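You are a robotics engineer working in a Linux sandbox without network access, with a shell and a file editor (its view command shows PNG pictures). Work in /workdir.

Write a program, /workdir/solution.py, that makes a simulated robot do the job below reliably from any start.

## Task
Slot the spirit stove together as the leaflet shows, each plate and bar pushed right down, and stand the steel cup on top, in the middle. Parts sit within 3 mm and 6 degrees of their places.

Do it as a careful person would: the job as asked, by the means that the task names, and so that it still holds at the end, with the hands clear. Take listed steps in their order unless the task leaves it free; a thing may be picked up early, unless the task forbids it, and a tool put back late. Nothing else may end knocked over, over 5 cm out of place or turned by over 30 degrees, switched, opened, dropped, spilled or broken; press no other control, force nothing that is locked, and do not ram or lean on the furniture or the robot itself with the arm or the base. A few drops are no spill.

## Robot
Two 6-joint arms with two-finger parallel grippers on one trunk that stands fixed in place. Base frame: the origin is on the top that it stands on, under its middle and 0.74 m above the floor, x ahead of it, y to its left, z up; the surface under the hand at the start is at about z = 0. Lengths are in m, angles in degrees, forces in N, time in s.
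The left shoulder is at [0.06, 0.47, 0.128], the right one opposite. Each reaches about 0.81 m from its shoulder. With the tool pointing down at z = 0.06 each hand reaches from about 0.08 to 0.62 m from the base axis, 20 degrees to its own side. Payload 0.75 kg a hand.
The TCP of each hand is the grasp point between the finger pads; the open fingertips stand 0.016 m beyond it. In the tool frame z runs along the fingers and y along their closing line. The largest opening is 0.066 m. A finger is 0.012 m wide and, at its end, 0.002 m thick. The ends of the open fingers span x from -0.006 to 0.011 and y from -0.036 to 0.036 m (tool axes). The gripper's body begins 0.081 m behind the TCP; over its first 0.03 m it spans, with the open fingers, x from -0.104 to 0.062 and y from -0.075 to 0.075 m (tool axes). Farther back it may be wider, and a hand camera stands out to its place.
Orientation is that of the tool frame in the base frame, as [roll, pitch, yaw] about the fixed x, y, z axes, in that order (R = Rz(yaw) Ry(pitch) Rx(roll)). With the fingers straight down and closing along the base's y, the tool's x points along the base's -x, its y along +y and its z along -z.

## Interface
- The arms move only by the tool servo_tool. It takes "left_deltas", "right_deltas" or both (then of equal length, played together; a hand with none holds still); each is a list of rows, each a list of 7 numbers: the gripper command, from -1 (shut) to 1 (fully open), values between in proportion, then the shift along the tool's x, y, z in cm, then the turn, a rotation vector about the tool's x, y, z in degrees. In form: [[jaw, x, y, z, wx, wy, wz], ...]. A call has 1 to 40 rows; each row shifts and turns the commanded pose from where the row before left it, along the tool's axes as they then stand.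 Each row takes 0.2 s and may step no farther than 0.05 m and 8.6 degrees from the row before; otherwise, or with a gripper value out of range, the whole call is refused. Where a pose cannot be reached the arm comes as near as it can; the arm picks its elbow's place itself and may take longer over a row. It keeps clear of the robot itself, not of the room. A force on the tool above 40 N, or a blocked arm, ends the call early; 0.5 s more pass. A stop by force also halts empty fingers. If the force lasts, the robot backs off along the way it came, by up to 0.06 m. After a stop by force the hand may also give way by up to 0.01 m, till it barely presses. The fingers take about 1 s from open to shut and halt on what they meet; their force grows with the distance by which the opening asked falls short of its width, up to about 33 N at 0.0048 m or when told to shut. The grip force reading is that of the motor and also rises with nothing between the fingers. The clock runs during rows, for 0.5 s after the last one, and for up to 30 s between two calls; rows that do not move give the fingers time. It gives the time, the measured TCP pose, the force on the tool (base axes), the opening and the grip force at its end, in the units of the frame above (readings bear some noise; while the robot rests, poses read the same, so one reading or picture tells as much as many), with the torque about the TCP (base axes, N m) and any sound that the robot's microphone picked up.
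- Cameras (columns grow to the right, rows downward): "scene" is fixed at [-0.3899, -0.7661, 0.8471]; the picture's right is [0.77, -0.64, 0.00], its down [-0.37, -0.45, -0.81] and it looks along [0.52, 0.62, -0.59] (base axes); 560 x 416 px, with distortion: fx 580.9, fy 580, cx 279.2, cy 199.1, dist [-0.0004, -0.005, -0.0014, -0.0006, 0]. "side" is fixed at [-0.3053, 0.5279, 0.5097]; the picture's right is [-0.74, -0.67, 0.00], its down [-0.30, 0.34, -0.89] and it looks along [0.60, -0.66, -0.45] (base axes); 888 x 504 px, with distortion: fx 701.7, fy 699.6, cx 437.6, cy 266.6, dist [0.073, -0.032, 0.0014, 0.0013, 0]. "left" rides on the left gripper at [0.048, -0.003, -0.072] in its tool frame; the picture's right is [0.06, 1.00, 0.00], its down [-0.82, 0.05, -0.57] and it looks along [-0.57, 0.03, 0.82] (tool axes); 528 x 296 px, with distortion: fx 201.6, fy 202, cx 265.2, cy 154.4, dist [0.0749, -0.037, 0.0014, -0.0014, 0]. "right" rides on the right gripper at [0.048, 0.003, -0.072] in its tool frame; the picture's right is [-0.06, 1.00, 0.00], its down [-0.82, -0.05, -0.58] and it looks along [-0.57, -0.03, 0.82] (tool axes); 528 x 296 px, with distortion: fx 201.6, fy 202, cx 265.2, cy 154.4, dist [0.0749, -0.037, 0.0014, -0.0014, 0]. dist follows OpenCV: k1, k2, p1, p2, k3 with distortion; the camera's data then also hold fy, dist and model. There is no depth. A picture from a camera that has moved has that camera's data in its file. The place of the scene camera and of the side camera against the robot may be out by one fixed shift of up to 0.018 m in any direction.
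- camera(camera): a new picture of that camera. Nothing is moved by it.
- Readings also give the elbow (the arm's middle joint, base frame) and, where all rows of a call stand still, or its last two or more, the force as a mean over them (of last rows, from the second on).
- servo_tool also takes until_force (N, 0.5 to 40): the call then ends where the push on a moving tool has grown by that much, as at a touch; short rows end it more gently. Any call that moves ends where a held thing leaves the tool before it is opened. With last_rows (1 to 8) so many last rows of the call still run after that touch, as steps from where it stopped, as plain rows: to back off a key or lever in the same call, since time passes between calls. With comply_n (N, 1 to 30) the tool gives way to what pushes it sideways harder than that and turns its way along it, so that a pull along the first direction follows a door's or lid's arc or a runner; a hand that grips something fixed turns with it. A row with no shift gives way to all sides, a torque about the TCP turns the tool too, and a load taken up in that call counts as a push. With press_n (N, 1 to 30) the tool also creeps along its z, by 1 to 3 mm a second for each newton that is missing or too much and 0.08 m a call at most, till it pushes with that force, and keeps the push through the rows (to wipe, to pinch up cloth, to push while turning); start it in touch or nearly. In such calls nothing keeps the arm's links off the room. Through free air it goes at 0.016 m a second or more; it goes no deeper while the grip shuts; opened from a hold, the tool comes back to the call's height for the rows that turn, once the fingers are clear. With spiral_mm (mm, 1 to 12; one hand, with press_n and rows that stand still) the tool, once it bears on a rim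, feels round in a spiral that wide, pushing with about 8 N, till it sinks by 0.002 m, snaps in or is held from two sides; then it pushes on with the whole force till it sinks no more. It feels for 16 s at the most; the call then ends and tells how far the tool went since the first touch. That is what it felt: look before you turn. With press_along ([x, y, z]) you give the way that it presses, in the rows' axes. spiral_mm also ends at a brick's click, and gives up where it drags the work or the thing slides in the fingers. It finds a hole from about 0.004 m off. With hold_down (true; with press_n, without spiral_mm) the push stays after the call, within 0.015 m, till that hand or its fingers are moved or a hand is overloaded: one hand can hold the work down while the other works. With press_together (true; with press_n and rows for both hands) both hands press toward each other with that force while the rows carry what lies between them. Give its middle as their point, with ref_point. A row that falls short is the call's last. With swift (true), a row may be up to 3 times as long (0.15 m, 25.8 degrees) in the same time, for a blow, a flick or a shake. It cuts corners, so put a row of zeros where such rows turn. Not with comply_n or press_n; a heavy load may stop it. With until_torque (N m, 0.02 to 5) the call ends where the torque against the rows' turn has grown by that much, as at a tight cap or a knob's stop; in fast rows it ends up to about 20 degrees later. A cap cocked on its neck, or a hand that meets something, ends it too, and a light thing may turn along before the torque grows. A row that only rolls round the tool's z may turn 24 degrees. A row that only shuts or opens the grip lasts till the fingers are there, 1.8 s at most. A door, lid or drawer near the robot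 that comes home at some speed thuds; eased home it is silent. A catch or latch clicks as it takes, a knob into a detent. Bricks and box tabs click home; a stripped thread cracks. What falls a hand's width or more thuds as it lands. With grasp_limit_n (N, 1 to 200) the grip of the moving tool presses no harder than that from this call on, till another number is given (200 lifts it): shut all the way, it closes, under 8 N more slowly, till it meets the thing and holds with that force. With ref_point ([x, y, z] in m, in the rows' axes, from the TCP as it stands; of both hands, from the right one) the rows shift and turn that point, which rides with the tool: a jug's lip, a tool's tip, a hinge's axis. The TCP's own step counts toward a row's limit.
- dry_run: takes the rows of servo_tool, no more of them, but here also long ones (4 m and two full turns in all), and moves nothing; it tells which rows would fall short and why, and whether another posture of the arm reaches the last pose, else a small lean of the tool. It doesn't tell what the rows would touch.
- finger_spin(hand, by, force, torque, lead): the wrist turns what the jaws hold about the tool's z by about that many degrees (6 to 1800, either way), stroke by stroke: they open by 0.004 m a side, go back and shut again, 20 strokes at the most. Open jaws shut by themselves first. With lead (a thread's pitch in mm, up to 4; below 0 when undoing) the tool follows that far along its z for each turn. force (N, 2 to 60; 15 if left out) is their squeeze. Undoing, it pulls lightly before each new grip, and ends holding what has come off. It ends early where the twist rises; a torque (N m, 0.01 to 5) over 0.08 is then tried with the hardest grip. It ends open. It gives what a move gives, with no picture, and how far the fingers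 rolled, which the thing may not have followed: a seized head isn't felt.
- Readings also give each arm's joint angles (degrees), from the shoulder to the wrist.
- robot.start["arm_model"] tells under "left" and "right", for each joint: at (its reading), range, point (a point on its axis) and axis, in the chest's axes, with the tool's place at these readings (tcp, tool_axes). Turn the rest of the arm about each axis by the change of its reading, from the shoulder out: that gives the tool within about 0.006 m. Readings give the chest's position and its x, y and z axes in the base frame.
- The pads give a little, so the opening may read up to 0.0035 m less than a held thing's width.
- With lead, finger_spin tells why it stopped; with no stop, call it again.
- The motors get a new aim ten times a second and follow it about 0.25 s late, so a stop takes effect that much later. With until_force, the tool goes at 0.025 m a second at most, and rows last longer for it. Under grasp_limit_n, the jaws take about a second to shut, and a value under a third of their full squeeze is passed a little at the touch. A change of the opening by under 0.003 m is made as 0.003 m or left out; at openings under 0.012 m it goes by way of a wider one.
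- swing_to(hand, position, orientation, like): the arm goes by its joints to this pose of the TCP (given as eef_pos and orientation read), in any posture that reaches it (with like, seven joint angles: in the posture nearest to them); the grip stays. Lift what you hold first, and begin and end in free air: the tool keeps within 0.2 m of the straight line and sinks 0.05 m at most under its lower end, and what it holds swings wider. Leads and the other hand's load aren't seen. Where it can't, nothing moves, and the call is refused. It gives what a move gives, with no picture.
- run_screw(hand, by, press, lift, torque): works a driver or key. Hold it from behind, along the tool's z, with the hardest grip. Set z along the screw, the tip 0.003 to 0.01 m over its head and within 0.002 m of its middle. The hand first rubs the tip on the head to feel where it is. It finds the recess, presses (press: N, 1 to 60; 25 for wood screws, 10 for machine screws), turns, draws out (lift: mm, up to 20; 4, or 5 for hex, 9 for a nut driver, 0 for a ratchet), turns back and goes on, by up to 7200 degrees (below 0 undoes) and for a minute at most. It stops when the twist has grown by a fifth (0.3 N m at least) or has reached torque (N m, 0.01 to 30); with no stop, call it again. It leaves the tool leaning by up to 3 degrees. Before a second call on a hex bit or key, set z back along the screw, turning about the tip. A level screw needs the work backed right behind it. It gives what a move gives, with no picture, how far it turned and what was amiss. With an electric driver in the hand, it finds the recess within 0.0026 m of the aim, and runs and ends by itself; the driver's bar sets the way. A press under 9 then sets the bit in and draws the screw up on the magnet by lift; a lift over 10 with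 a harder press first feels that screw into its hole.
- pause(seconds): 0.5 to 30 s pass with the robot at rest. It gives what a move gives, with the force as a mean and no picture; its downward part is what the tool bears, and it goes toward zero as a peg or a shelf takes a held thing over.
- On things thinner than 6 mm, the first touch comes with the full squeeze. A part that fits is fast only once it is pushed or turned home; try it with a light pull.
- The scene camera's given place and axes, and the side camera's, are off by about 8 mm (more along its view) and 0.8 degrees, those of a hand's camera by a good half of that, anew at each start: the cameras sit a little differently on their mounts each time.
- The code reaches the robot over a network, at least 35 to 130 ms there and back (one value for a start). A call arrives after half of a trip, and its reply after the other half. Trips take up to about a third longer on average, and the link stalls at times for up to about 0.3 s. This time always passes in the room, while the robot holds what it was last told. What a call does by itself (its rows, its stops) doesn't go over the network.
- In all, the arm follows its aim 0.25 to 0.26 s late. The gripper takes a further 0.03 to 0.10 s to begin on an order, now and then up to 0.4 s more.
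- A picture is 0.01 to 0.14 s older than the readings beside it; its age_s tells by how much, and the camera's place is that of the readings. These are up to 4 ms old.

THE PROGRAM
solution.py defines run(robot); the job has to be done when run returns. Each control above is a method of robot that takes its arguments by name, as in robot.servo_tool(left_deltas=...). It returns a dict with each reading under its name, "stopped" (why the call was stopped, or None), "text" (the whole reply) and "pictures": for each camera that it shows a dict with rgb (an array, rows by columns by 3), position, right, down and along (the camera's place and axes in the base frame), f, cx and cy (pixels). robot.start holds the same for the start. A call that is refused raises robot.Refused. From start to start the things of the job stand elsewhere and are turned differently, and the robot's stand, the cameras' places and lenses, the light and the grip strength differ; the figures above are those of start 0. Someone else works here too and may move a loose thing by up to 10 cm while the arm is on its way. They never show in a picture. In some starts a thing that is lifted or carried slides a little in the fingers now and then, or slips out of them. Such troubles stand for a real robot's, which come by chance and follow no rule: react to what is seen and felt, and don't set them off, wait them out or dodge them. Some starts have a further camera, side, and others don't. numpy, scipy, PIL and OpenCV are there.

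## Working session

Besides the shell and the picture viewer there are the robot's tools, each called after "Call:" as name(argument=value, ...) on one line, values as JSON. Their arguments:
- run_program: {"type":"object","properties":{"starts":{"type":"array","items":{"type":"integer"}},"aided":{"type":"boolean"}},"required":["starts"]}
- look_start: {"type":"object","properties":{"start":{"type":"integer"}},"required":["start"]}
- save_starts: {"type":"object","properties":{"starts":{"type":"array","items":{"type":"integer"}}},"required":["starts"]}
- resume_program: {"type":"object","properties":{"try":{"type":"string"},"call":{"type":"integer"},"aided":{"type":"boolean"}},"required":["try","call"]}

Start 0 reads:
time: 0.0
left_eef_pos: [0.3444, 0.0813, 0.211]
left_orientation: [179.3, -0.5, 179.9]
left_force: [-0.4, 0.1, -0.4]
left_wrist_torque: [0.0, -0.04, 0.01]
left_width: 0.066
left_gripper_force: 0.0
left_joint angles: [53.8, 26.6, 0.0, 55.6, 0.1, 98.7, 53.7]
left_elbow: [0.1712, 0.3192, 0.37]
right_eef_pos: [0.3812, -0.1707, 0.2117]
right_orientation: [-179.5, -0.6, -179.9]
right_force: [-0.3, 0.2, 0.4]
right_wrist_torque: [0.0, 0.0, 0.0]
right_width: 0.066
right_gripper_force: 0.1
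right_joint angles: [43.0, 16.5, 0.0, 71.1, 0.0, 93.2, 42.8]
right_elbow: [0.1641, -0.3729, 0.3988]
chest position: [-0.0, 0.0001, 0.1278]
chest axes: [[1.0, 0.0, 0.0], [0.0, 1.0, 0.0], [0.0, 0.0, 1.0]]
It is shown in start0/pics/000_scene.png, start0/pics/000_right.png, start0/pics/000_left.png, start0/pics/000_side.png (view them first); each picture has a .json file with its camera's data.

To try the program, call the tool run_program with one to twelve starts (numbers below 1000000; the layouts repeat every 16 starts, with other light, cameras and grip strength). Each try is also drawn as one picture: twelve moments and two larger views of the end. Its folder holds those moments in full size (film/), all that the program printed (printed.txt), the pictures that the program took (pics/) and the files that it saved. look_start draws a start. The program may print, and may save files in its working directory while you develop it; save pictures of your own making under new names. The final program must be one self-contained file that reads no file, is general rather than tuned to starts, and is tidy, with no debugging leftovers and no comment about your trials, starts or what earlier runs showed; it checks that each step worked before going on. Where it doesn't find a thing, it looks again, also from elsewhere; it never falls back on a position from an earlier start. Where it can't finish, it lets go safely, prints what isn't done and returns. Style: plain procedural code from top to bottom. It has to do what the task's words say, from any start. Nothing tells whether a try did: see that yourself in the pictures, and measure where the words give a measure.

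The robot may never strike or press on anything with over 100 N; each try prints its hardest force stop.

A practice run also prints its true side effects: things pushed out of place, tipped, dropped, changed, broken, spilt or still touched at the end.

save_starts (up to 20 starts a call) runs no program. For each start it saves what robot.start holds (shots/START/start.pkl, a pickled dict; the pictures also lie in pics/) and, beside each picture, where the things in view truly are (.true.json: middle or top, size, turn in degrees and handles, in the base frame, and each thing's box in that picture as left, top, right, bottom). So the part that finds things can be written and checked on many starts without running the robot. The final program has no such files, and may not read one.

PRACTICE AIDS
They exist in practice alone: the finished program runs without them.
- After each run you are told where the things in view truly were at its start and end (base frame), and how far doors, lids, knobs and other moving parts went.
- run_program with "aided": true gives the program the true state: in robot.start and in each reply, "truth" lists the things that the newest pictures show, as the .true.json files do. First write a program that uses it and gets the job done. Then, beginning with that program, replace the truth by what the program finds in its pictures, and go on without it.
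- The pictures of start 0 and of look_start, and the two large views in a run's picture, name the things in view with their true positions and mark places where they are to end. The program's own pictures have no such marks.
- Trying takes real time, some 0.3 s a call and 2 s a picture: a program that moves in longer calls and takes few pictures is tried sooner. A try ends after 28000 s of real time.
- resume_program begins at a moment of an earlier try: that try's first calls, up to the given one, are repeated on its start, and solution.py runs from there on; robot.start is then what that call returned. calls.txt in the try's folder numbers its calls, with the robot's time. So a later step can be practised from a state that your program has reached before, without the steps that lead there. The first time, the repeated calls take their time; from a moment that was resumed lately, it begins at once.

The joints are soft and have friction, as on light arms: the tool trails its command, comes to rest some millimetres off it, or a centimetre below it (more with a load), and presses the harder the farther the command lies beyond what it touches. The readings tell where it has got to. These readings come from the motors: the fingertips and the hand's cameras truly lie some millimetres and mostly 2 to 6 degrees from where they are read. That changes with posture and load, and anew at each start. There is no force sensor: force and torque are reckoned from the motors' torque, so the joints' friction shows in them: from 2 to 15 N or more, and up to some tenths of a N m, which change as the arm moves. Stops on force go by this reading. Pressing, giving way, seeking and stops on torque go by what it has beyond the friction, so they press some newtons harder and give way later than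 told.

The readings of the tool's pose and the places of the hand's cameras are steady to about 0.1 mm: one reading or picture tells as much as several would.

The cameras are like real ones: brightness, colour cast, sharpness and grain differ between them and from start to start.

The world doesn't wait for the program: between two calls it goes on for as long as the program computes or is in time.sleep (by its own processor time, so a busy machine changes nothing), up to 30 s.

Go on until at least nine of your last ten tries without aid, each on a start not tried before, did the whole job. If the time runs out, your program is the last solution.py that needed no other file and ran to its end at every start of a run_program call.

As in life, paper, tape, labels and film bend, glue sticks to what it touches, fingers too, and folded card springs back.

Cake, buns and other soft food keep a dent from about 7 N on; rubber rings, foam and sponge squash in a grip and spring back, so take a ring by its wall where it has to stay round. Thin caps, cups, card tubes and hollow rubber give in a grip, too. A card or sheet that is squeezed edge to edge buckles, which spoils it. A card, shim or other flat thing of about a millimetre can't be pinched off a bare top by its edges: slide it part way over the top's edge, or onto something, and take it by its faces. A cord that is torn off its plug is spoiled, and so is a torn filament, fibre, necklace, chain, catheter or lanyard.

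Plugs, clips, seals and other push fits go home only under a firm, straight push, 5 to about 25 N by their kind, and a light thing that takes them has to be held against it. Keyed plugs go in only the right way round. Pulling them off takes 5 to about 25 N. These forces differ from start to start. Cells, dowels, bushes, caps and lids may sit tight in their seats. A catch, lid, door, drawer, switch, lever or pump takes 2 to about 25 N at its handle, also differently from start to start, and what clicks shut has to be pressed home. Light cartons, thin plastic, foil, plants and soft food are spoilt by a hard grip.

```bash
cd /workdir; ls -laR . | head -50; for f in start0/pics/*.json; do echo $f; cat $f; echo; done; nproc; free -g; python3 -c "import cv2, scipy, numpy; print(cv2.__version__, scipy.__version__, numpy.__version__)"; pip list 2>/dev/null
```

```text
.:
total 16
drwxr-xr-x  4 agent agent 4096 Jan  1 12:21 .
drwxr-xr-x 22 root  root  4096 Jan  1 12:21 ..
drwxr-xr-x  2 agent agent 4096 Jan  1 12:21 pics
drwxr-xr-x  3 agent agent 4096 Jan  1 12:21 start0

./pics:
total 8
drwxr-xr-x 2 agent agent 4096 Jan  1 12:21 .
drwxr-xr-x 4 agent agent 4096 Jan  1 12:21 ..

./start0:
total 12
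drwxr-xr-x 3 agent agent 4096 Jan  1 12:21 .
drwxr-xr-x 4 agent agent 4096 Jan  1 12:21 ..
drwxr-xr-x 2 agent agent 4096 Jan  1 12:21 pics

./start0/pics:
total 1452
drwxr-xr-x 2 agent agent   4096 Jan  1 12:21 .
drwxr-xr-x 3 agent agent   4096 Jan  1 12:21 ..
-rw-r--r-- 1 agent agent    276 Jan  1  1970 000_left.json
-rw-r--r-- 1 agent agent 261031 Jan  1  1970 000_left.png
-rw-r--r-- 1 agent agent    277 Jan  1  1970 000_right.json
-rw-r--r-- 1 agent agent 205598 Jan  1  1970 000_right.png
-rw-r--r-- 1 agent agent    280 Jan  1  1970 000_scene.json
-rw-r--r-- 1 agent agent 364731 Jan  1  1970 000_scene.png
-rw-r--r-- 1 agent agent    276 Jan  1  1970 000_side.json
-rw-r--r-- 1 agent agent 620254 Jan  1  1970 000_side.png
start0/pics/000_left.json
{"position": [0.2964, 0.0778, 0.2822], "right": [-0.0591, 0.9981, 0.0127], "down": [0.8226, 0.0415, 0.5672], "along": [0.5656, 0.0439, -0.8235], "f": 201.6, "cx": 265.2, "cy": 154.4, "fy": 202.0, "dist": [0.0749, -0.037, 0.0014, -0.0014, 0], "model": "radial", "age_s": 0.033}
start0/pics/000_right.json
{"position": [0.3344, -0.1675, 0.2846], "right": [0.0575, 0.9983, -0.0089], "down": [0.8229, -0.0424, 0.5666], "along": [0.5652, -0.0399, -0.824], "f": 201.6, "cx": 265.2, "cy": 154.4, "fy": 202.0, "dist": [0.0749, -0.037, 0.0014, -0.0014, 0], "model": "radial", "age_s": 0.02}
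start0/pics/000_scene.json
{"position": [-0.3899, -0.7661, 0.8471], "right": [0.7707, -0.6372, 0.0], "down": [-0.3745, -0.4529, -0.8091], "along": [0.5156, 0.6235, -0.5877], "f": 580.9, "cx": 279.2, "cy": 199.1, "fy": 580.0, "dist": [-0.0004, -0.005, -0.0014, -0.0006, 0], "model": "radial", "age_s": 0.099}
start0/pics/000_side.json
{"position": [-0.3053, 0.5279, 0.5097], "right": [-0.7427, -0.6697, 0.0], "down": [-0.3022, 0.3351, -0.8924], "along": [0.5976, -0.6628, -0.4512], "f": 701.7, "cx": 437.6, "cy": 266.6, "fy": 699.6, "dist": [0.073, -0.032, 0.0014, 0.0013, 0], "model": "radial", "age_s": 0.076}
2
               total        used        free      shared  buff/cache   available
Mem:               3           0           3           0           0           3
Swap:              0           0           0
4.12.0 1.16.1 2.3.5
```

View /workdir/start0/pics/000_scene.png

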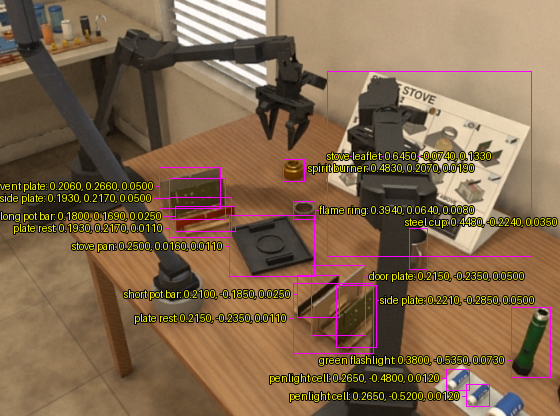

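View /workdir/start0/pics/000_side.png

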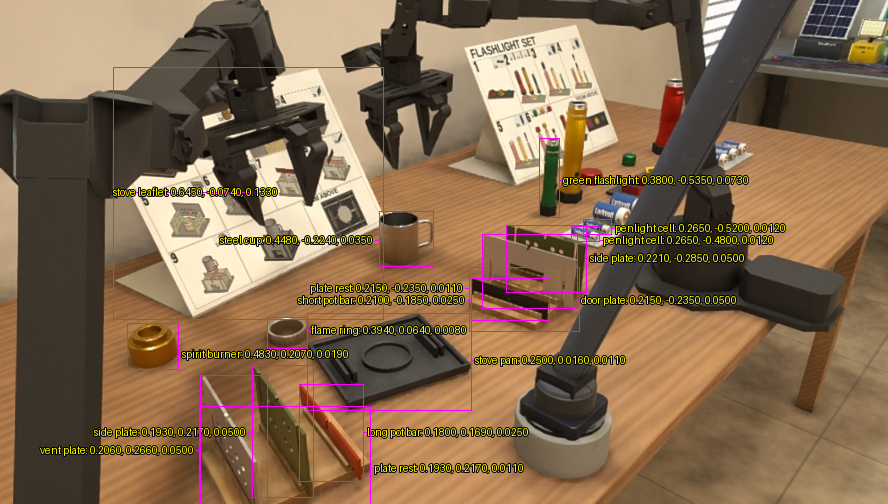

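View /workdir/start0/pics/000_left.png

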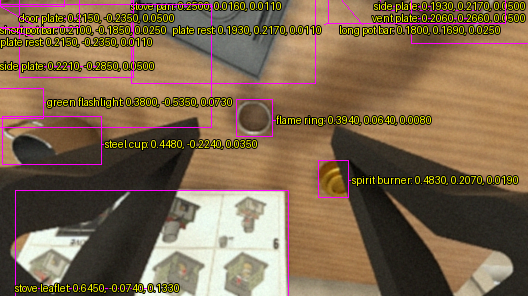

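View /workdir/start0/pics/000_right.png

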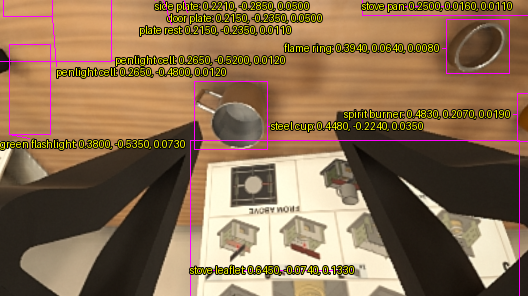

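Call:
save_starts(starts=[0,1,2,3,4,5,6,7,8,9,10,11,12,13,14,15])

```text
shots/0: start.pkl, pics/000_scene.true.json, pics/000_right.true.json, pics/000_left.true.json, pics/000_side.true.json
shots/1: start.pkl, pics/000_scene.true.json, pics/000_right.true.json, pics/000_left.true.json, pics/000_side.true.json
shots/2: start.pkl, pics/000_scene.true.json, pics/000_right.true.json, pics/000_left.true.json, pics/000_side.true.json
shots/3: start.pkl, pics/000_scene.true.json, pics/000_right.true.json, pics/000_left.true.json, pics/000_side.true.json
shots/4: start.pkl, pics/000_scene.true.json, pics/000_right.true.json, pics/000_left.true.json, pics/000_side.true.json
shots/5: start.pkl, pics/000_scene.true.json, pics/000_right.true.json, pics/000_left.true.json, pics/000_side.true.json
shots/6: start.pkl, pics/000_scene.true.json, pics/000_right.true.json, pics/000_left.true.json, pics/000_side.true.json
shots/7: start.pkl, pics/000_scene.true.json, pics/000_right.true.json, pics/000_left.true.json, pics/000_side.true.json
shots/8: start.pkl, pics/000_scene.true.json, pics/000_right.true.json, pics/000_left.true.json, pics/000_side.true.json
shots/9: start.pkl, pics/000_scene.true.json, pics/000_right.true.json, pics/000_left.true.json, pics/000_side.true.json
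shots/10: start.pkl, pics/000_scene.true.json, pics/000_right.true.json, pics/000_left.true.json, pics/000_side.true.json
shots/11: start.pkl, pics/000_scene.true.json, pics/000_right.true.json, pics/000_left.true.json, pics/000_side.true.json
shots/12: start.pkl, pics/000_scene.true.json, pics/000_right.true.json, pics/000_left.true.json, pics/000_side.true.json
shots/13: start.pkl, pics/000_scene.true.json, pics/000_right.true.json, pics/000_left.true.json, pics/000_side.true.json
shots/14: start.pkl, pics/000_scene.true.json, pics/000_right.true.json, pics/000_left.true.json, pics/000_side.true.json
shots/15: start.pkl, pics/000_scene.true.json, pics/000_right.true.json, pics/000_left.true.json, pics/000_side.true.json
```

```bash
cd /workdir; ls -R shots/0; cat shots/0/pics/000_scene.true.json; echo; python3 -c "
import pickle
d=pickle.load(open('shots/0/start.pkl','rb'))
for k,v in d.items():
    if k=='pictures':
        for c,p in v.items(): print(c,{a:(b.shape if a=='rgb' else b) for a,b in p.items()})
    else: print(k,':',v)
"
```

```text
shots/0:
pics
start.pkl

shots/0/pics:
000_left.json
000_left.png
000_left.true.json
000_right.json
000_right.png
000_right.true.json
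000_scene.json
000_scene.png
000_scene.true.json
000_side.json
000_side.png
000_side.true.json
{"time_s": 0.0, "things": [{"name": "stove pan", "centre": [0.25, 0.016, 0.011], "size": [0.163, 0.142, 0.022], "yaw": -109.0, "tilt": 0, "foot_top_z": [0.0, 0.022], "box": [229, 215, 314, 276]}, {"name": "side plate", "centre": [0.193, 0.217, 0.05], "size": [0.13, 0.003, 0.076], "yaw": -15.0, "tilt": 0, "foot_top_z": [0.012, 0.088], "box": [169, 178, 225, 219]}, {"name": "side plate", "centre": [0.221, -0.285, 0.05], "size": [0.13, 0.003, 0.076], "yaw": 6.0, "tilt": 0, "foot_top_z": [0.012, 0.088], "box": [336, 285, 376, 347]}, {"name": "door plate", "centre": [0.215, -0.235, 0.05], "size": [0.15, 0.003, 0.076], "yaw": 6.0, "tilt": 0, "foot_top_z": [0.012, 0.088], "box": [311, 265, 365, 335]}, {"name": "vent plate", "centre": [0.206, 0.266, 0.05], "size": [0.15, 0.003, 0.076], "yaw": -15.0, "tilt": 0, "foot_top_z": [0.012, 0.088], "box": [159, 167, 220, 208]}, {"name": "long pot bar", "centre": [0.18, 0.169, 0.025], "size": [0.144, 0.003, 0.026], "yaw": -15.0, "tilt": 0, "foot_top_z": [0.012, 0.038], "box": [175, 206, 235, 231]}, {"name": "short pot bar", "centre": [0.21, -0.185, 0.025], "size": [0.124, 0.003, 0.026], "yaw": 6.0, "tilt": 0, "foot_top_z": [0.012, 0.038], "box": [297, 275, 339, 317]}, {"name": "spirit burner", "centre": [0.483, 0.207, 0.019], "size": [0.056, 0.056, 0.038], "yaw": -16.0, "tilt": 0, "foot_top_z": [0.0, 0.038], "box": [283, 159, 304, 181]}, {"name": "flame ring", "centre": [0.394, 0.064, 0.008], "size": [0.051, 0.051, 0.016], "yaw": -155.0, "tilt": 0, "foot_top_z": [0.0, 0.016], "box": [293, 201, 315, 219]}, {"name": "steel cup", "centre": [0.448, -0.224, 0.035], "size": [0.092, 0.064, 0.07], "yaw": -120.0, "tilt": 0, "foot_top_z": [0.0, 0.07], "box":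 [409, 228, 427, 269]}, {"name": "plate rest", "centre": [0.215, -0.235, 0.011], "size": [0.14, 0.11, 0.021], "yaw": -84.0, "tilt": 0, "foot_top_z": [0.0, 0.021], "box": [293, 283, 373, 353]}, {"name": "plate rest", "centre": [0.193, 0.217, 0.011], "size": [0.14, 0.11, 0.021], "yaw": -105.0, "tilt": 0, "foot_top_z": [0.0, 0.021], "box": [169, 197, 231, 237]}, {"name": "stove leaflet", "centre": [0.645, -0.074, 0.133], "size": [0.42, 0.193, 0.265], "yaw": -84.0, "tilt": 0, "foot_top_z": [0.0, 0.265], "box": [327, 71, 531, 256]}, {"name": "penlight cell", "centre": [0.265, -0.48, 0.012], "size": [0.014, 0.014, 0.05], "yaw": -90.0, "tilt": 90, "foot_top_z": [0.004, 0.02], "box": [446, 369, 469, 390]}, {"name": "green flashlight", "centre": [0.38, -0.535, 0.073], "size": [0.03, 0.035, 0.147], "yaw": -81.0, "tilt": 0, "foot_top_z": [0.0, 0.147], "box": [511, 307, 550, 377]}, {"name": "penlight cell", "centre": [0.265, -0.52, 0.012], "size": [0.014, 0.014, 0.05], "yaw": -90.0, "tilt": 90, "foot_top_z": [0.004, 0.02], "box": [466, 384, 489, 406]}]}
stopped : None
text : time: 0.0
left_eef_pos: [0.3444, 0.0813, 0.211]
left_orientation: [179.3, -0.5, 179.9]
left_force: [-0.4, 0.1, -0.4]
left_wrist_torque: [0.0, -0.04, 0.01]
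left_width: 0.066
left_gripper_force: 0.0
left_joint angles: [53.8, 26.6, 0.0, 55.6, 0.1, 98.7, 53.7]
left_elbow: [0.1712, 0.3192, 0.37]
right_eef_pos: [0.3812, -0.1707, 0.2117]
right_orientation: [-179.5, -0.6, -179.9]
right_force: [-0.3, 0.2, 0.4]
right_wrist_torque: [0.0, 0.0, 0.0]
right_width: 0.066
right_gripper_force: 0.1
right_joint angles: [43.0, 16.5, 0.0, 71.1, 0.0, 93.2, 42.8]
right_elbow: [0.1641, -0.3729, 0.3988]
chest position: [-0.0, 0.0001, 0.1278]
chest axes: [[1.0, 0.0, 0.0], [0.0, 1.0, 0.0], [0.0, 0.0, 1.0]]
time : 0.0
left_eef_pos : [0.3444, 0.0813, 0.211]
left_orientation : [179.3, -0.5, 179.9]
left_force : [-0.4, 0.1, -0.4]
left_wrist_torque : [0.0, -0.04, 0.01]
left_width : 0.066
left_gripper_force : 0.0
left_joint angles : [53.8, 26.6, 0.0, 55.6, 0.1, 98.7, 53.7]
left_elbow : [0.1712, 0.3192, 0.37]
right_eef_pos : [0.3812, -0.1707, 0.2117]
right_orientation : [-179.5, -0.6, -179.9]
right_force : [-0.3, 0.2, 0.4]
right_wrist_torque : [0.0, 0.0, 0.0]
right_width : 0.066
right_gripper_force : 0.1
right_joint angles : [43.0, 16.5, 0.0, 71.1, 0.0, 93.2, 42.8]
right_elbow : [0.1641, -0.3729, 0.3988]
chest position : [-0.0, 0.0001, 0.1278]
chest axes : [[1.0, 0.0, 0.0], [0.0, 1.0, 0.0], [0.0, 0.0, 1.0]]
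scene {'position': array([-0.3899, -0.7661,  0.8471]), 'right': array([ 0.7707, -0.6372,  0.    ]), 'down': array([-0.3745, -0.4529, -0.8091]), 'along': array([ 0.5156,  0.6235, -0.5877]), 'f': 580.9, 'cx': 279.2, 'cy': 199.1, 'fy': 580.0, 'dist': array([-0.0004, -0.005 , -0.0014, -0.0006,  0.    ]), 'model': 'radial', 'age_s': 0.099, 'rgb': (416, 560, 3)}
right {'position': array([ 0.3344, -0.1675,  0.2846]), 'right': array([ 0.0575,  0.9983, -0.0089]), 'down': array([ 0.8229, -0.0424,  0.5666]), 'along': array([ 0.5652, -0.0399, -0.824 ]), 'f': 201.6, 'cx': 265.2, 'cy': 154.4, 'fy': 202.0, 'dist': array([ 0.0749, -0.037 ,  0.0014, -0.0014,  0.    ]), 'model': 'radial', 'age_s': 0.02, 'rgb': (296, 528, 3)}
left {'position': array([0.2964, 0.0778, 0.2822]), 'right': array([-0.0591,  0.9981,  0.0127]), 'down': array([0.8226, 0.0415, 0.5672]), 'along': array([ 0.5656,  0.0439, -0.8235]), 'f': 201.6, 'cx': 265.2, 'cy': 154.4, 'fy': 202.0, 'dist': array([ 0.0749, -0.037 ,  0.0014, -0.0014,  0.    ]), 'model': 'radial', 'age_s': 0.033, 'rgb': (296, 528, 3)}
side {'position': array([-0.3053,  0.5279,  0.5097]), 'right': array([-0.7427, -0.6697,  0.    ]), 'down': array([-0.3022,  0.3351, -0.8924]), 'along': array([ 0.5976, -0.6628, -0.4512]), 'f': 701.7, 'cx': 437.6, 'cy': 266.6, 'fy': 699.6, 'dist': array([ 0.073 , -0.032 ,  0.0014,  0.0013,  0.    ]), 'model': 'radial', 'age_s': 0.076, 'rgb': (504, 888, 3)}
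arm_model : {'left': {'at': [53.79, 26.56, 0.0, 55.57, 0.08, 98.74, 53.67], 'range': [[-175.0, 175.0], [-104.0, 70.0], [0.0, 0.0], [2.0, 178.0], [-175.0, 175.0], [-105.0, 126.0], [-175.0, 175.0]], 'point': [[0.06, 0.47, -0.048], [0.06, 0.47, 0.0], [0.06, 0.47, 0.0], [0.1707, 0.3188, 0.2417], [0.2878, 0.1589, 0.2691], [0.3463, 0.079, 0.2828], [0.3452, 0.0802, 0.1781]], 'axis': [[0.0, 0.0, -1.0], [0.8068, 0.5908, 0.0], [0.0, 0.0, 0.0], [0.8068, 0.5908, 0.0], [-0.5852, 0.7992, -0.1369], [0.8069, 0.5906, -0.0014], [0.0101, -0.0114, 0.9999]], 'slides': [False, False, False, False, False, False, False], 'tcp': [0.3444, 0.0813, 0.0831], 'tool_axes': [[-1.0, 0.0014, 0.0093], [0.0015, 0.9999, 0.0114], [-0.0093, 0.0114, -0.9999]]}, 'right': {'at': [42.95, 16.46, 0.0, 71.12, 0.05, 93.21, 42.81], 'range': [[-175.0, 175.0], [-104.0, 70.0], [0.0, 0.0], [2.0, 178.0], [-175.0, 175.0], [-105.0, 126.0], [-175.0, 175.0]], 'point': [[0.06, -0.47, -0.048], [0.06, -0.47, 0.0], [0.06, -0.47, 0.0], [0.164, -0.3732, 0.2709], [0.3103, -0.237, 0.2793], [0.3834, -0.1689, 0.2835], [0.3823, -0.1699, 0.1788]], 'axis': [[0.0, 0.0, 1.0], [-0.6814, 0.7319, 0.0], [0.0, 0.0, 0.0], [-0.6814, 0.7319, 0.0], [0.7313, 0.6808, 0.0422], [-0.6814, 0.7319, 0.0009], [-0.0107, -0.0087, -0.9999]], 'slides': [False, False, False, False, False, False, False], 'tcp': [0.3813, -0.1707, 0.0838], 'tool_axes': [[-1.0, -0.0016, 0.0099], [-0.0017, 1.0, -0.0087], [-0.0099, -0.0087, -0.9999]]}}
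```

```bash
cd /workdir; python3 -c "
import json,glob,pickle
for s in range(16):
    th={}
    d=pickle.load(open(f'shots/{s}/start.pkl','rb'))
    print('---',s,list(d['pictures']),d['left_eef_pos'],d['right_eef_pos'],d['chest position'], d['arm_model']['left']['point'][1], {c:(p['rgb'].shape[:2],p['f']) for c,p in d['pictures'].items()})
    for f in glob.glob(f'shots/{s}/pics/*.true.json'):
        for t in json.load(open(f))['things']:
            th[(t['name'],tuple(t['centre']))]=t
    for k,t in sorted(th.items()):
        if any(w in t['name'] for w in ['stove','plate','bar','burner','ring','cup']): print('  ',t['name'],t['centre'],t['size'],t['yaw'],[ (k,v) for k,v in t.items() if k not in('name','centre','size','yaw','box','tilt','foot_top_z')])
"
```

```text
--- 0 ['scene', 'right', 'left', 'side'] [0.3444, 0.0813, 0.211] [0.3812, -0.1707, 0.2117] [-0.0, 0.0001, 0.1278] [0.06, 0.47, 0.0] {'scene': ((416, 560), 580.9), 'right': ((296, 528), 201.6), 'left': ((296, 528), 201.6), 'side': ((504, 888), 701.7)}
   door plate [0.215, -0.235, 0.05] [0.15, 0.003, 0.076] 6.0 []
   flame ring [0.394, 0.064, 0.008] [0.051, 0.051, 0.016] -155.0 []
   long pot bar [0.18, 0.169, 0.025] [0.144, 0.003, 0.026] -15.0 []
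   plate rest [0.193, 0.217, 0.011] [0.14, 0.11, 0.021] -105.0 []
   plate rest [0.215, -0.235, 0.011] [0.14, 0.11, 0.021] -84.0 []
   short pot bar [0.21, -0.185, 0.025] [0.124, 0.003, 0.026] 6.0 []
   side plate [0.193, 0.217, 0.05] [0.13, 0.003, 0.076] -15.0 []
   side plate [0.221, -0.285, 0.05] [0.13, 0.003, 0.076] 6.0 []
   spirit burner [0.483, 0.207, 0.019] [0.056, 0.056, 0.038] -16.0 []
   steel cup [0.448, -0.224, 0.035] [0.092, 0.064, 0.07] -120.0 []
   stove leaflet [0.645, -0.074, 0.133] [0.42, 0.193, 0.265] -84.0 []
   stove pan [0.25, 0.016, 0.011] [0.163, 0.142, 0.022] -109.0 []
   vent plate [0.206, 0.266, 0.05] [0.15, 0.003, 0.076] -15.0 []
--- 1 ['scene', 'right', 'left', 'side'] [0.3808, 0.356, 0.2465] [0.2899, -0.0014, 0.2103] [-0.0001, -0.0001, 0.1281] [0.06, 0.47, 0.0] {'scene': ((416, 560), 580.9), 'right': ((296, 528), 201.6), 'left': ((296, 528), 201.6), 'side': ((504, 888), 701.7)}
   door plate [0.285, -0.097, 0.05] [0.15, 0.003, 0.076] -13.0 []
   flame ring [0.458, 0.12, 0.008] [0.051, 0.051, 0.016] -33.0 []
   long pot bar [0.267, 0.307, 0.025] [0.144, 0.003, 0.026] 28.0 []
   plate rest [0.243, 0.351, 0.011] [0.14, 0.11, 0.021] -62.0 []
   plate rest [0.285, -0.097, 0.011] [0.14, 0.11, 0.021] -103.0 []
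   short pot bar [0.296, -0.048, 0.025] [0.124, 0.003, 0.026] -13.0 []
   side plate [0.243, 0.351, 0.05] [0.13, 0.003, 0.076] 28.0 []
   side plate [0.274, -0.146, 0.05] [0.13, 0.003, 0.076] -13.0 []
   spirit burner [0.4, 0.342, 0.019] [0.056, 0.056, 0.038] -72.0 []
   steel cup [0.463, -0.011, 0.035] [0.092, 0.064, 0.07] -4.0 []
   stove leaflet [0.643, 0.119, 0.133] [0.42, 0.193, 0.265] -92.0 []
   stove pan [0.317, 0.141, 0.011] [0.163, 0.142, 0.022] -99.0 []
   vent plate [0.22, 0.395, 0.05] [0.15, 0.003, 0.076] 28.0 []
--- 2 ['scene', 'right', 'left', 'side'] [0.3471, 0.0729, 0.2111] [0.3099, -0.1722, 0.2801] [0.0002, -0.0001, 0.128] [0.06, 0.47, 0.0] {'scene': ((416, 560), 580.9), 'right': ((296, 528), 201.6), 'left': ((296, 528), 201.6), 'side': ((504, 888), 689.9)}
   door plate [0.291, -0.263, 0.05] [0.15, 0.003, 0.076] 19.0 []
   flame ring [0.376, 0.063, 0.008] [0.051, 0.051, 0.016] 96.0 []
   long pot bar [0.382, 0.174, 0.025] [0.144, 0.003, 0.026] -5.0 []
   plate rest [0.291, -0.263, 0.011] [0.14, 0.11, 0.021] -71.0 []
   plate rest [0.387, 0.224, 0.011] [0.14, 0.11, 0.021] -95.0 []
   short pot bar [0.274, -0.216, 0.025] [0.124, 0.003, 0.026] 19.0 []
   side plate [0.307, -0.31, 0.05] [0.13, 0.003, 0.076] 19.0 []
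   side plate [0.387, 0.224, 0.05] [0.13, 0.003, 0.076] -5.0 []
   spirit burner [0.176, 0.262, 0.019] [0.056, 0.056, 0.038] -69.0 []
   steel cup [0.415, -0.122, 0.035] [0.092, 0.064, 0.07] -6.0 []
   stove leaflet [0.634, 0.011, 0.133] [0.42, 0.193, 0.265] -95.0 []
   stove pan [0.229, 0.006, 0.011] [0.163, 0.142, 0.022] 119.0 []
   vent plate [0.391, 0.274, 0.05] [0.15, 0.003, 0.076] -5.0 []
--- 3 ['scene', 'right', 'left', 'side'] [0.3207, 0.4807, 0.2818] [0.3958, -0.4707, 0.2047] [-0.0001, -0.0001, 0.1281] [0.06, 0.47, 0.0] {'scene': ((416, 560), 494.1), 'right': ((296, 528), 201.6), 'left': ((296, 528), 201.6), 'side': ((504, 888), 701.7)}
   door plate [0.234, 0.022, 0.05] [0.15, 0.003, 0.076] 30.0 []
   flame ring [0.337, 0.214, 0.008] [0.051, 0.051, 0.016] -117.0 []
   long pot bar [0.275, 0.388, 0.025] [0.144, 0.003, 0.026] 7.0 []
   plate rest [0.269, 0.438, 0.011] [0.14, 0.11, 0.021] -83.0 []
   short pot bar [0.21, 0.065, 0.025] [0.124, 0.003, 0.026] 30.0 []
   side plate [0.259, -0.022, 0.05] [0.13, 0.003, 0.076] 30.0 []
   side plate [0.269, 0.438, 0.05] [0.13, 0.003, 0.076] 7.0 []
   spirit burner [0.352, 0.311, 0.019] [0.056, 0.056, 0.038] 84.0 []
   steel cup [0.4, 0.111, 0.035] [0.092, 0.064, 0.07] -162.0 []
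   stove pan [0.192, 0.216, 0.011] [0.163, 0.142, 0.022] 84.0 []
   vent plate [0.263, 0.487, 0.05] [0.15, 0.003, 0.076] 7.0 []
--- 4 ['scene', 'right', 'left', 'side'] [0.2791, 0.2192, 0.3001] [0.3533, -0.0275, 0.2107] [-0.0001, 0.0, 0.1282] [0.06, 0.47, 0.0] {'scene': ((416, 560), 491.3), 'right': ((296, 528), 201.6), 'left': ((296, 528), 201.6), 'side': ((504, 888), 684.4)}
   door plate [0.213, -0.124, 0.05] [0.15, 0.003, 0.076] -5.0 []
   flame ring [0.37, 0.216, 0.008] [0.051, 0.051, 0.016] 143.0 []
   long pot bar [0.179, 0.264, 0.025] [0.144, 0.003, 0.026] 6.0 []
   plate rest [0.174, 0.314, 0.011] [0.14, 0.11, 0.021] -84.0 []
   plate rest [0.213, -0.124, 0.011] [0.14, 0.11, 0.021] -95.0 []
   short pot bar [0.217, -0.074, 0.025] [0.124, 0.003, 0.026] -5.0 []
   side plate [0.174, 0.314, 0.05] [0.13, 0.003, 0.076] 6.0 []
   side plate [0.209, -0.174, 0.05] [0.13, 0.003, 0.076] -5.0 []
   spirit burner [0.351, 0.395, 0.019] [0.056, 0.056, 0.038] -177.0 []
   steel cup [0.404, 0.024, 0.035] [0.092, 0.064, 0.07] -80.0 []
   stove leaflet [0.584, 0.088, 0.133] [0.42, 0.193, 0.265] -90.0 []
   stove pan [0.234, 0.063, 0.011] [0.163, 0.142, 0.022] 85.0 []
   vent plate [0.169, 0.363, 0.05] [0.15, 0.003, 0.076] 6.0 []
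--- 5 ['scene', 'right', 'left', 'side'] [0.3252, 0.1407, 0.2123] [0.3241, -0.1423, 0.2126] [-0.0, -0.0001, 0.1278] [0.06, 0.47, 0.0] {'scene': ((416, 560), 558.2), 'right': ((296, 528), 201.6), 'left': ((296, 528), 201.6), 'side': ((504, 888), 701.7)}
   door plate [0.279, -0.212, 0.05] [0.15, 0.003, 0.076] 1.0 []
   flame ring [0.368, 0.072, 0.008] [0.051, 0.051, 0.016] -159.0 []
   long pot bar [0.247, 0.176, 0.025] [0.144, 0.003, 0.026] 9.0 []
   plate rest [0.239, 0.225, 0.011] [0.14, 0.11, 0.021] -81.0 []
   plate rest [0.279, -0.212, 0.011] [0.14, 0.11, 0.021] -89.0 []
   short pot bar [0.278, -0.162, 0.025] [0.124, 0.003, 0.026] 1.0 []
   side plate [0.239, 0.225, 0.05] [0.13, 0.003, 0.076] 9.0 []
   side plate [0.28, -0.262, 0.05] [0.13, 0.003, 0.076] 1.0 []
   spirit burner [0.451, 0.179, 0.019] [0.056, 0.056, 0.038] 166.0 []
   steel cup [0.424, -0.179, 0.035] [0.092, 0.064, 0.07] 65.0 []
   stove leaflet [0.656, 0.093, 0.133] [0.42, 0.193, 0.265] -90.0 []
   stove pan [0.202, 0.011, 0.011] [0.163, 0.142, 0.022] -83.0 []
   vent plate [0.231, 0.275, 0.05] [0.15, 0.003, 0.076] 9.0 []
--- 6 ['scene', 'right', 'left', 'side'] [0.3822, 0.424, 0.2423] [0.2899, 0.0022, 0.2107] [-0.0001, -0.0, 0.128] [0.06, 0.47, 0.0] {'scene': ((416, 560), 478.4), 'right': ((296, 528), 201.6), 'left': ((296, 528), 201.6), 'side': ((504, 888), 701.7)}
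   door plate [0.255, -0.025, 0.05] [0.15, 0.003, 0.076] 4.0 []
   flame ring [0.384, -0.115, 0.008] [0.051, 0.051, 0.016] 4.0 []
   long pot bar [0.307, 0.375, 0.025] [0.144, 0.003, 0.026] -22.0 []
   plate rest [0.255, -0.025, 0.011] [0.14, 0.11, 0.021] -86.0 []
   plate rest [0.325, 0.421, 0.011] [0.14, 0.11, 0.021] -112.0 []
   short pot bar [0.252, 0.025, 0.025] [0.124, 0.003, 0.026] 4.0 []
   side plate [0.258, -0.075, 0.05] [0.13, 0.003, 0.076] 4.0 []
   side plate [0.325, 0.421, 0.05] [0.13, 0.003, 0.076] -22.0 []
   spirit burner [0.382, 0.276, 0.019] [0.056, 0.056, 0.038] -21.0 []
   steel cup [0.383, 0.074, 0.035] [0.092, 0.064, 0.07] -76.0 []
   stove leaflet [0.593, 0.211, 0.133] [0.42, 0.193, 0.265] -88.0 []
   stove pan [0.172, 0.201, 0.011] [0.163, 0.142, 0.022] 149.0 []
   vent plate [0.344, 0.467, 0.05] [0.15, 0.003, 0.076] -22.0 []
--- 7 ['scene', 'right', 'left', 'side'] [0.3804, 0.1745, 0.2124] [0.3284, -0.1333, 0.248] [0.0, 0.0001, 0.1279] [0.06, 0.47, 0.0] {'scene': ((416, 560), 474.7), 'right': ((296, 528), 201.6), 'left': ((296, 528), 201.6), 'side': ((504, 888), 701.7)}
   door plate [0.288, -0.238, 0.05] [0.15, 0.003, 0.076] -3.0 []
   flame ring [0.512, 0.172, 0.008] [0.051, 0.051, 0.016] -85.0 []
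   long pot bar [0.294, 0.171, 0.025] [0.144, 0.003, 0.026] 26.0 []
   plate rest [0.272, 0.216, 0.011] [0.14, 0.11, 0.021] -64.0 []
   plate rest [0.288, -0.238, 0.011] [0.14, 0.11, 0.021] -93.0 []
   short pot bar [0.29, -0.188, 0.025] [0.124, 0.003, 0.026] -3.0 []
   side plate [0.272, 0.216, 0.05] [0.13, 0.003, 0.076] 26.0 []
   side plate [0.285, -0.287, 0.05] [0.13, 0.003, 0.076] -3.0 []
   spirit burner [0.362, 0.01, 0.019] [0.056, 0.056, 0.038] -23.0 []
   steel cup [0.442, -0.102, 0.035] [0.092, 0.064, 0.07] -56.0 []
   stove leaflet [0.636, -0.099, 0.133] [0.42, 0.193, 0.265] -93.0 []
   stove pan [0.173, 0.013, 0.011] [0.163, 0.142, 0.022] 153.0 []
   vent plate [0.25, 0.261, 0.05] [0.15, 0.003, 0.076] 26.0 []
--- 8 ['scene', 'right', 'left', 'side'] [0.3917, 0.2379, 0.2121] [0.3371, -0.108, 0.2491] [0.0001, 0.0001, 0.1279] [0.06, 0.47, 0.0] {'scene': ((416, 560), 580.9), 'right': ((296, 528), 201.6), 'left': ((296, 528), 201.6), 'side': ((504, 888), 701.7)}
   door plate [0.274, -0.205, 0.05] [0.15, 0.003, 0.076] 0.0 []
   flame ring [0.435, 0.283, 0.008] [0.051, 0.051, 0.016] -42.0 []
   long pot bar [0.205, 0.176, 0.025] [0.144, 0.003, 0.026] -16.0 []
   plate rest [0.218, 0.224, 0.011] [0.14, 0.11, 0.021] -106.0 []
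   plate rest [0.274, -0.205, 0.011] [0.14, 0.11, 0.021] -90.0 []
   short pot bar [0.273, -0.155, 0.025] [0.124, 0.003, 0.026] 0.0 []
   side plate [0.218, 0.224, 0.05] [0.13, 0.003, 0.076] -16.0 []
   side plate [0.274, -0.255, 0.05] [0.13, 0.003, 0.076] 0.0 []
   spirit burner [0.372, 0.108, 0.019] [0.056, 0.056, 0.038] 85.0 []
   steel cup [0.427, -0.202, 0.035] [0.092, 0.064, 0.07] 21.0 []
   stove leaflet [0.651, 0.04, 0.133] [0.42, 0.193, 0.265] -95.0 []
   stove pan [0.321, -0.026, 0.011] [0.163, 0.142, 0.022] 2.0 []
   vent plate [0.232, 0.272, 0.05] [0.15, 0.003, 0.076] -16.0 []
--- 9 ['scene', 'right', 'left', 'side'] [0.3161, 0.2751, 0.2956] [0.351, -0.0443, 0.2106] [-0.0001, 0.0001, 0.1281] [0.06, 0.47, 0.0] {'scene': ((416, 560), 580.9), 'right': ((296, 528), 201.6), 'left': ((296, 528), 201.6), 'side': ((504, 888), 701.7)}
   door plate [0.267, -0.139, 0.05] [0.15, 0.003, 0.076] 5.0 []
   flame ring [0.26, -0.003, 0.008] [0.051, 0.051, 0.016] 106.0 []
   long pot bar [0.269, 0.307, 0.025] [0.144, 0.003, 0.026] 22.0 []
   plate rest [0.25, 0.353, 0.011] [0.14, 0.11, 0.021] -68.0 []
   plate rest [0.267, -0.139, 0.011] [0.14, 0.11, 0.021] -85.0 []
   short pot bar [0.263, -0.089, 0.025] [0.124, 0.003, 0.026] 5.0 []
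   side plate [0.25, 0.353, 0.05] [0.13, 0.003, 0.076] 22.0 []
   side plate [0.272, -0.189, 0.05] [0.13, 0.003, 0.076] 5.0 []
   spirit burner [0.406, 0.28, 0.019] [0.056, 0.056, 0.038] -14.0 []
   steel cup [0.411, 0.075, 0.035] [0.092, 0.064, 0.07] -10.0 []
   stove leaflet [0.591, 0.088, 0.133] [0.42, 0.193, 0.265] -91.0 []
   stove pan [0.223, 0.15, 0.011] [0.163, 0.142, 0.022] 0.0 []
   vent plate [0.231, 0.399, 0.05] [0.15, 0.003, 0.076] 22.0 []
--- 10 ['scene', 'right', 'left', 'side'] [0.3553, 0.3725, 0.3141] [0.2902, -0.0123, 0.211] [0.0001, 0.0, 0.128] [0.06, 0.47, 0.0] {'scene': ((416, 560), 580.9), 'right': ((296, 528), 201.6), 'left': ((296, 528), 201.6), 'side': ((504, 888), 701.7)}
   door plate [0.293, -0.112, 0.05] [0.15, 0.003, 0.076] 23.0 []
   flame ring [0.403, 0.166, 0.008] [0.051, 0.051, 0.016] 41.0 []
   long pot bar [0.206, 0.272, 0.025] [0.144, 0.003, 0.026] -6.0 []
   plate rest [0.211, 0.322, 0.011] [0.14, 0.11, 0.021] -96.0 []
   plate rest [0.293, -0.112, 0.011] [0.14, 0.11, 0.021] -67.0 []
   short pot bar [0.273, -0.066, 0.025] [0.124, 0.003, 0.026] 23.0 []
   side plate [0.211, 0.322, 0.05] [0.13, 0.003, 0.076] -6.0 []
   side plate [0.313, -0.158, 0.05] [0.13, 0.003, 0.076] 23.0 []
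   spirit burner [0.454, 0.284, 0.019] [0.056, 0.056, 0.038] 52.0 []
   steel cup [0.458, 0.018, 0.035] [0.092, 0.064, 0.07] -65.0 []
   stove leaflet [0.639, 0.24, 0.133] [0.42, 0.193, 0.265] -89.0 []
   stove pan [0.239, 0.132, 0.011] [0.163, 0.142, 0.022] -91.0 []
   vent plate [0.216, 0.372, 0.05] [0.15, 0.003, 0.076] -6.0 []
--- 11 ['scene', 'right', 'left', 'side'] [0.3323, 0.1227, 0.2121] [0.3051, -0.1806, 0.2801] [-0.0001, -0.0, 0.1279] [0.06, 0.47, 0.0] {'scene': ((416, 560), 580.9), 'right': ((296, 528), 201.6), 'left': ((296, 528), 201.6), 'side': ((504, 888), 701.7)}
   door plate [0.333, -0.255, 0.05] [0.15, 0.003, 0.076] -8.0 []
   flame ring [0.484, -0.024, 0.008] [0.051, 0.051, 0.016] 65.0 []
   long pot bar [0.319, 0.163, 0.025] [0.144, 0.003, 0.026] 5.0 []
   plate rest [0.315, 0.213, 0.011] [0.14, 0.11, 0.021] -85.0 []
   plate rest [0.333, -0.255, 0.011] [0.14, 0.11, 0.021] -98.0 []
   short pot bar [0.34, -0.206, 0.025] [0.124, 0.003, 0.026] -8.0 []
   side plate [0.315, 0.213, 0.05] [0.13, 0.003, 0.076] 5.0 []
   side plate [0.326, -0.305, 0.05] [0.13, 0.003, 0.076] -8.0 []
   spirit burner [0.47, 0.137, 0.019] [0.056, 0.056, 0.038] -112.0 []
   steel cup [0.469, -0.218, 0.035] [0.092, 0.064, 0.07] 109.0 []
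   stove leaflet [0.649, -0.011, 0.133] [0.42, 0.193, 0.265] -93.0 []
   stove pan [0.268, 0.005, 0.011] [0.163, 0.142, 0.022] -131.0 []
   vent plate [0.311, 0.262, 0.05] [0.15, 0.003, 0.076] 5.0 []
--- 12 ['scene', 'right', 'left', 'side'] [0.3124, 0.2788, 0.3136] [0.3455, -0.0771, 0.2111] [0.0001, -0.0001, 0.1278] [0.06, 0.47, 0.0] {'scene': ((416, 560), 532.1), 'right': ((296, 528), 201.6), 'left': ((296, 528), 201.6), 'side': ((504, 888), 701.7)}
   door plate [0.294, -0.094, 0.05] [0.15, 0.003, 0.076] 22.0 []
   flame ring [0.432, 0.172, 0.008] [0.051, 0.051, 0.016] -69.0 []
   long pot bar [0.25, 0.222, 0.025] [0.144, 0.003, 0.026] -14.0 []
   plate rest [0.262, 0.271, 0.011] [0.14, 0.11, 0.021] -104.0 []
   plate rest [0.294, -0.094, 0.011] [0.14, 0.11, 0.021] -68.0 []
   short pot bar [0.275, -0.047, 0.025] [0.124, 0.003, 0.026] 22.0 []
   side plate [0.262, 0.271, 0.05] [0.13, 0.003, 0.076] -14.0 []
   side plate [0.312, -0.14, 0.05] [0.13, 0.003, 0.076] 22.0 []
   spirit burner [0.464, 0.306, 0.019] [0.056, 0.056, 0.038] 87.0 []
   steel cup [0.444, 0.045, 0.035] [0.092, 0.064, 0.07] -96.0 []
   stove leaflet [0.646, 0.07, 0.133] [0.42, 0.193, 0.265] -93.0 []
   stove pan [0.22, 0.091, 0.011] [0.163, 0.142, 0.022] 173.0 []
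   vent plate [0.275, 0.319, 0.05] [0.15, 0.003, 0.076] -14.0 []
--- 13 ['scene', 'right', 'left', 'side'] [0.3678, 0.448, 0.3197] [0.2904, 0.0023, 0.21] [-0.0001, -0.0001, 0.1281] [0.06, 0.47, 0.0] {'scene': ((416, 560), 540.0), 'right': ((296, 528), 201.6), 'left': ((296, 528), 201.6), 'side': ((504, 888), 701.7)}
   door plate [0.207, 0.017, 0.05] [0.15, 0.003, 0.076] 36.0 []
   flame ring [0.365, 0.276, 0.008] [0.051, 0.051, 0.016] -102.0 []
   long pot bar [0.288, 0.387, 0.025] [0.144, 0.003, 0.026] -2.0 []
   plate rest [0.207, 0.017, 0.011] [0.14, 0.11, 0.021] -54.0 []
   plate rest [0.289, 0.437, 0.011] [0.14, 0.11, 0.021] -92.0 []
   short pot bar [0.178, 0.057, 0.025] [0.124, 0.003, 0.026] 36.0 []
   side plate [0.237, -0.023, 0.05] [0.13, 0.003, 0.076] 36.0 []
   side plate [0.289, 0.437, 0.05] [0.13, 0.003, 0.076] -2.0 []
   spirit burner [0.407, 0.407, 0.019] [0.056, 0.056, 0.038] 82.0 []
   steel cup [0.388, 0.138, 0.035] [0.092, 0.064, 0.07] -41.0 []
   stove pan [0.177, 0.231, 0.011] [0.163, 0.142, 0.022] -148.0 []
   vent plate [0.291, 0.487, 0.05] [0.15, 0.003, 0.076] -2.0 []
--- 14 ['scene', 'right', 'left', 'side'] [0.4479, 0.3696, 0.2123] [0.3452, -0.0802, 0.2425] [0.0, 0.0, 0.1278] [0.06, 0.47, 0.0] {'scene': ((416, 560), 492.2), 'right': ((296, 528), 201.6), 'left': ((296, 528), 201.6), 'side': ((504, 888), 701.7)}
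   door plate [0.174, -0.148, 0.05] [0.15, 0.003, 0.076] -12.0 []
   flame ring [0.421, 0.085, 0.008] [0.051, 0.051, 0.016] 94.0 []
   long pot bar [0.167, 0.252, 0.025] [0.144, 0.003, 0.026] -5.0 []
   plate rest [0.171, 0.302, 0.011] [0.14, 0.11, 0.021] -95.0 []
   plate rest [0.174, -0.148, 0.011] [0.14, 0.11, 0.021] -102.0 []
   short pot bar [0.185, -0.099, 0.025] [0.124, 0.003, 0.026] -12.0 []
   side plate [0.164, -0.197, 0.05] [0.13, 0.003, 0.076] -12.0 []
   side plate [0.171, 0.302, 0.05] [0.13, 0.003, 0.076] -5.0 []
   spirit burner [0.331, 0.385, 0.019] [0.056, 0.056, 0.038] 84.0 []
   steel cup [0.403, -0.079, 0.035] [0.092, 0.064, 0.07] 31.0 []
   stove leaflet [0.602, 0.151, 0.133] [0.42, 0.193, 0.265] -90.0 []
   stove pan [0.22, 0.101, 0.011] [0.163, 0.142, 0.022] -59.0 []
   vent plate [0.176, 0.351, 0.05] [0.15, 0.003, 0.076] -5.0 []
--- 15 ['scene', 'right', 'left', 'side'] [0.3229, 0.3028, 0.3039] [0.2896, -0.0157, 0.2108] [0.0002, -0.0001, 0.128] [0.06, 0.47, 0.0] {'scene': ((416, 560), 397.4), 'right': ((296, 528), 201.6), 'left': ((296, 528), 201.6), 'side': ((504, 888), 701.7)}
   door plate [0.29, -0.111, 0.05] [0.15, 0.003, 0.076] 14.0 []
   flame ring [0.472, 0.241, 0.008] [0.051, 0.051, 0.016] 18.0 []
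   long pot bar [0.293, 0.346, 0.025] [0.144, 0.003, 0.026] 14.0 []
   plate rest [0.281, 0.395, 0.011] [0.14, 0.11, 0.021] -76.0 []
   plate rest [0.29, -0.111, 0.011] [0.14, 0.11, 0.021] -76.0 []
   short pot bar [0.277, -0.062, 0.025] [0.124, 0.003, 0.026] 14.0 []
   side plate [0.281, 0.395, 0.05] [0.13, 0.003, 0.076] 14.0 []
   side plate [0.302, -0.159, 0.05] [0.13, 0.003, 0.076] 14.0 []
   spirit burner [0.455, 0.38, 0.019] [0.056, 0.056, 0.038] 112.0 []
   steel cup [0.396, 0.072, 0.035] [0.092, 0.064, 0.07] 87.0 []
   stove leaflet [0.634, 0.064, 0.133] [0.42, 0.193, 0.265] -88.0 []
   stove pan [0.232, 0.173, 0.011] [0.163, 0.142, 0.022] 87.0 []
   vent plate [0.269, 0.443, 0.05] [0.15, 0.003, 0.076] 14.0 []
```

```bash
cd /workdir; mkdir -p v; python3 -c "
import cv2,numpy as np
for cam in ['scene','side']:
  for h in range(2):
    ims=[cv2.resize(cv2.imread(f'shots/{s}/pics/000_{cam}.png'),(560,400)) for s in range(8*h,8*h+8)]
    ims.append(ims[0]*0)
    cv2.imwrite(f'v/{cam}{h}.png',np.vstack([np.hstack(ims[i*3:i*3+3]) for i in range(3)]))
"
```

```text
(no output)
```

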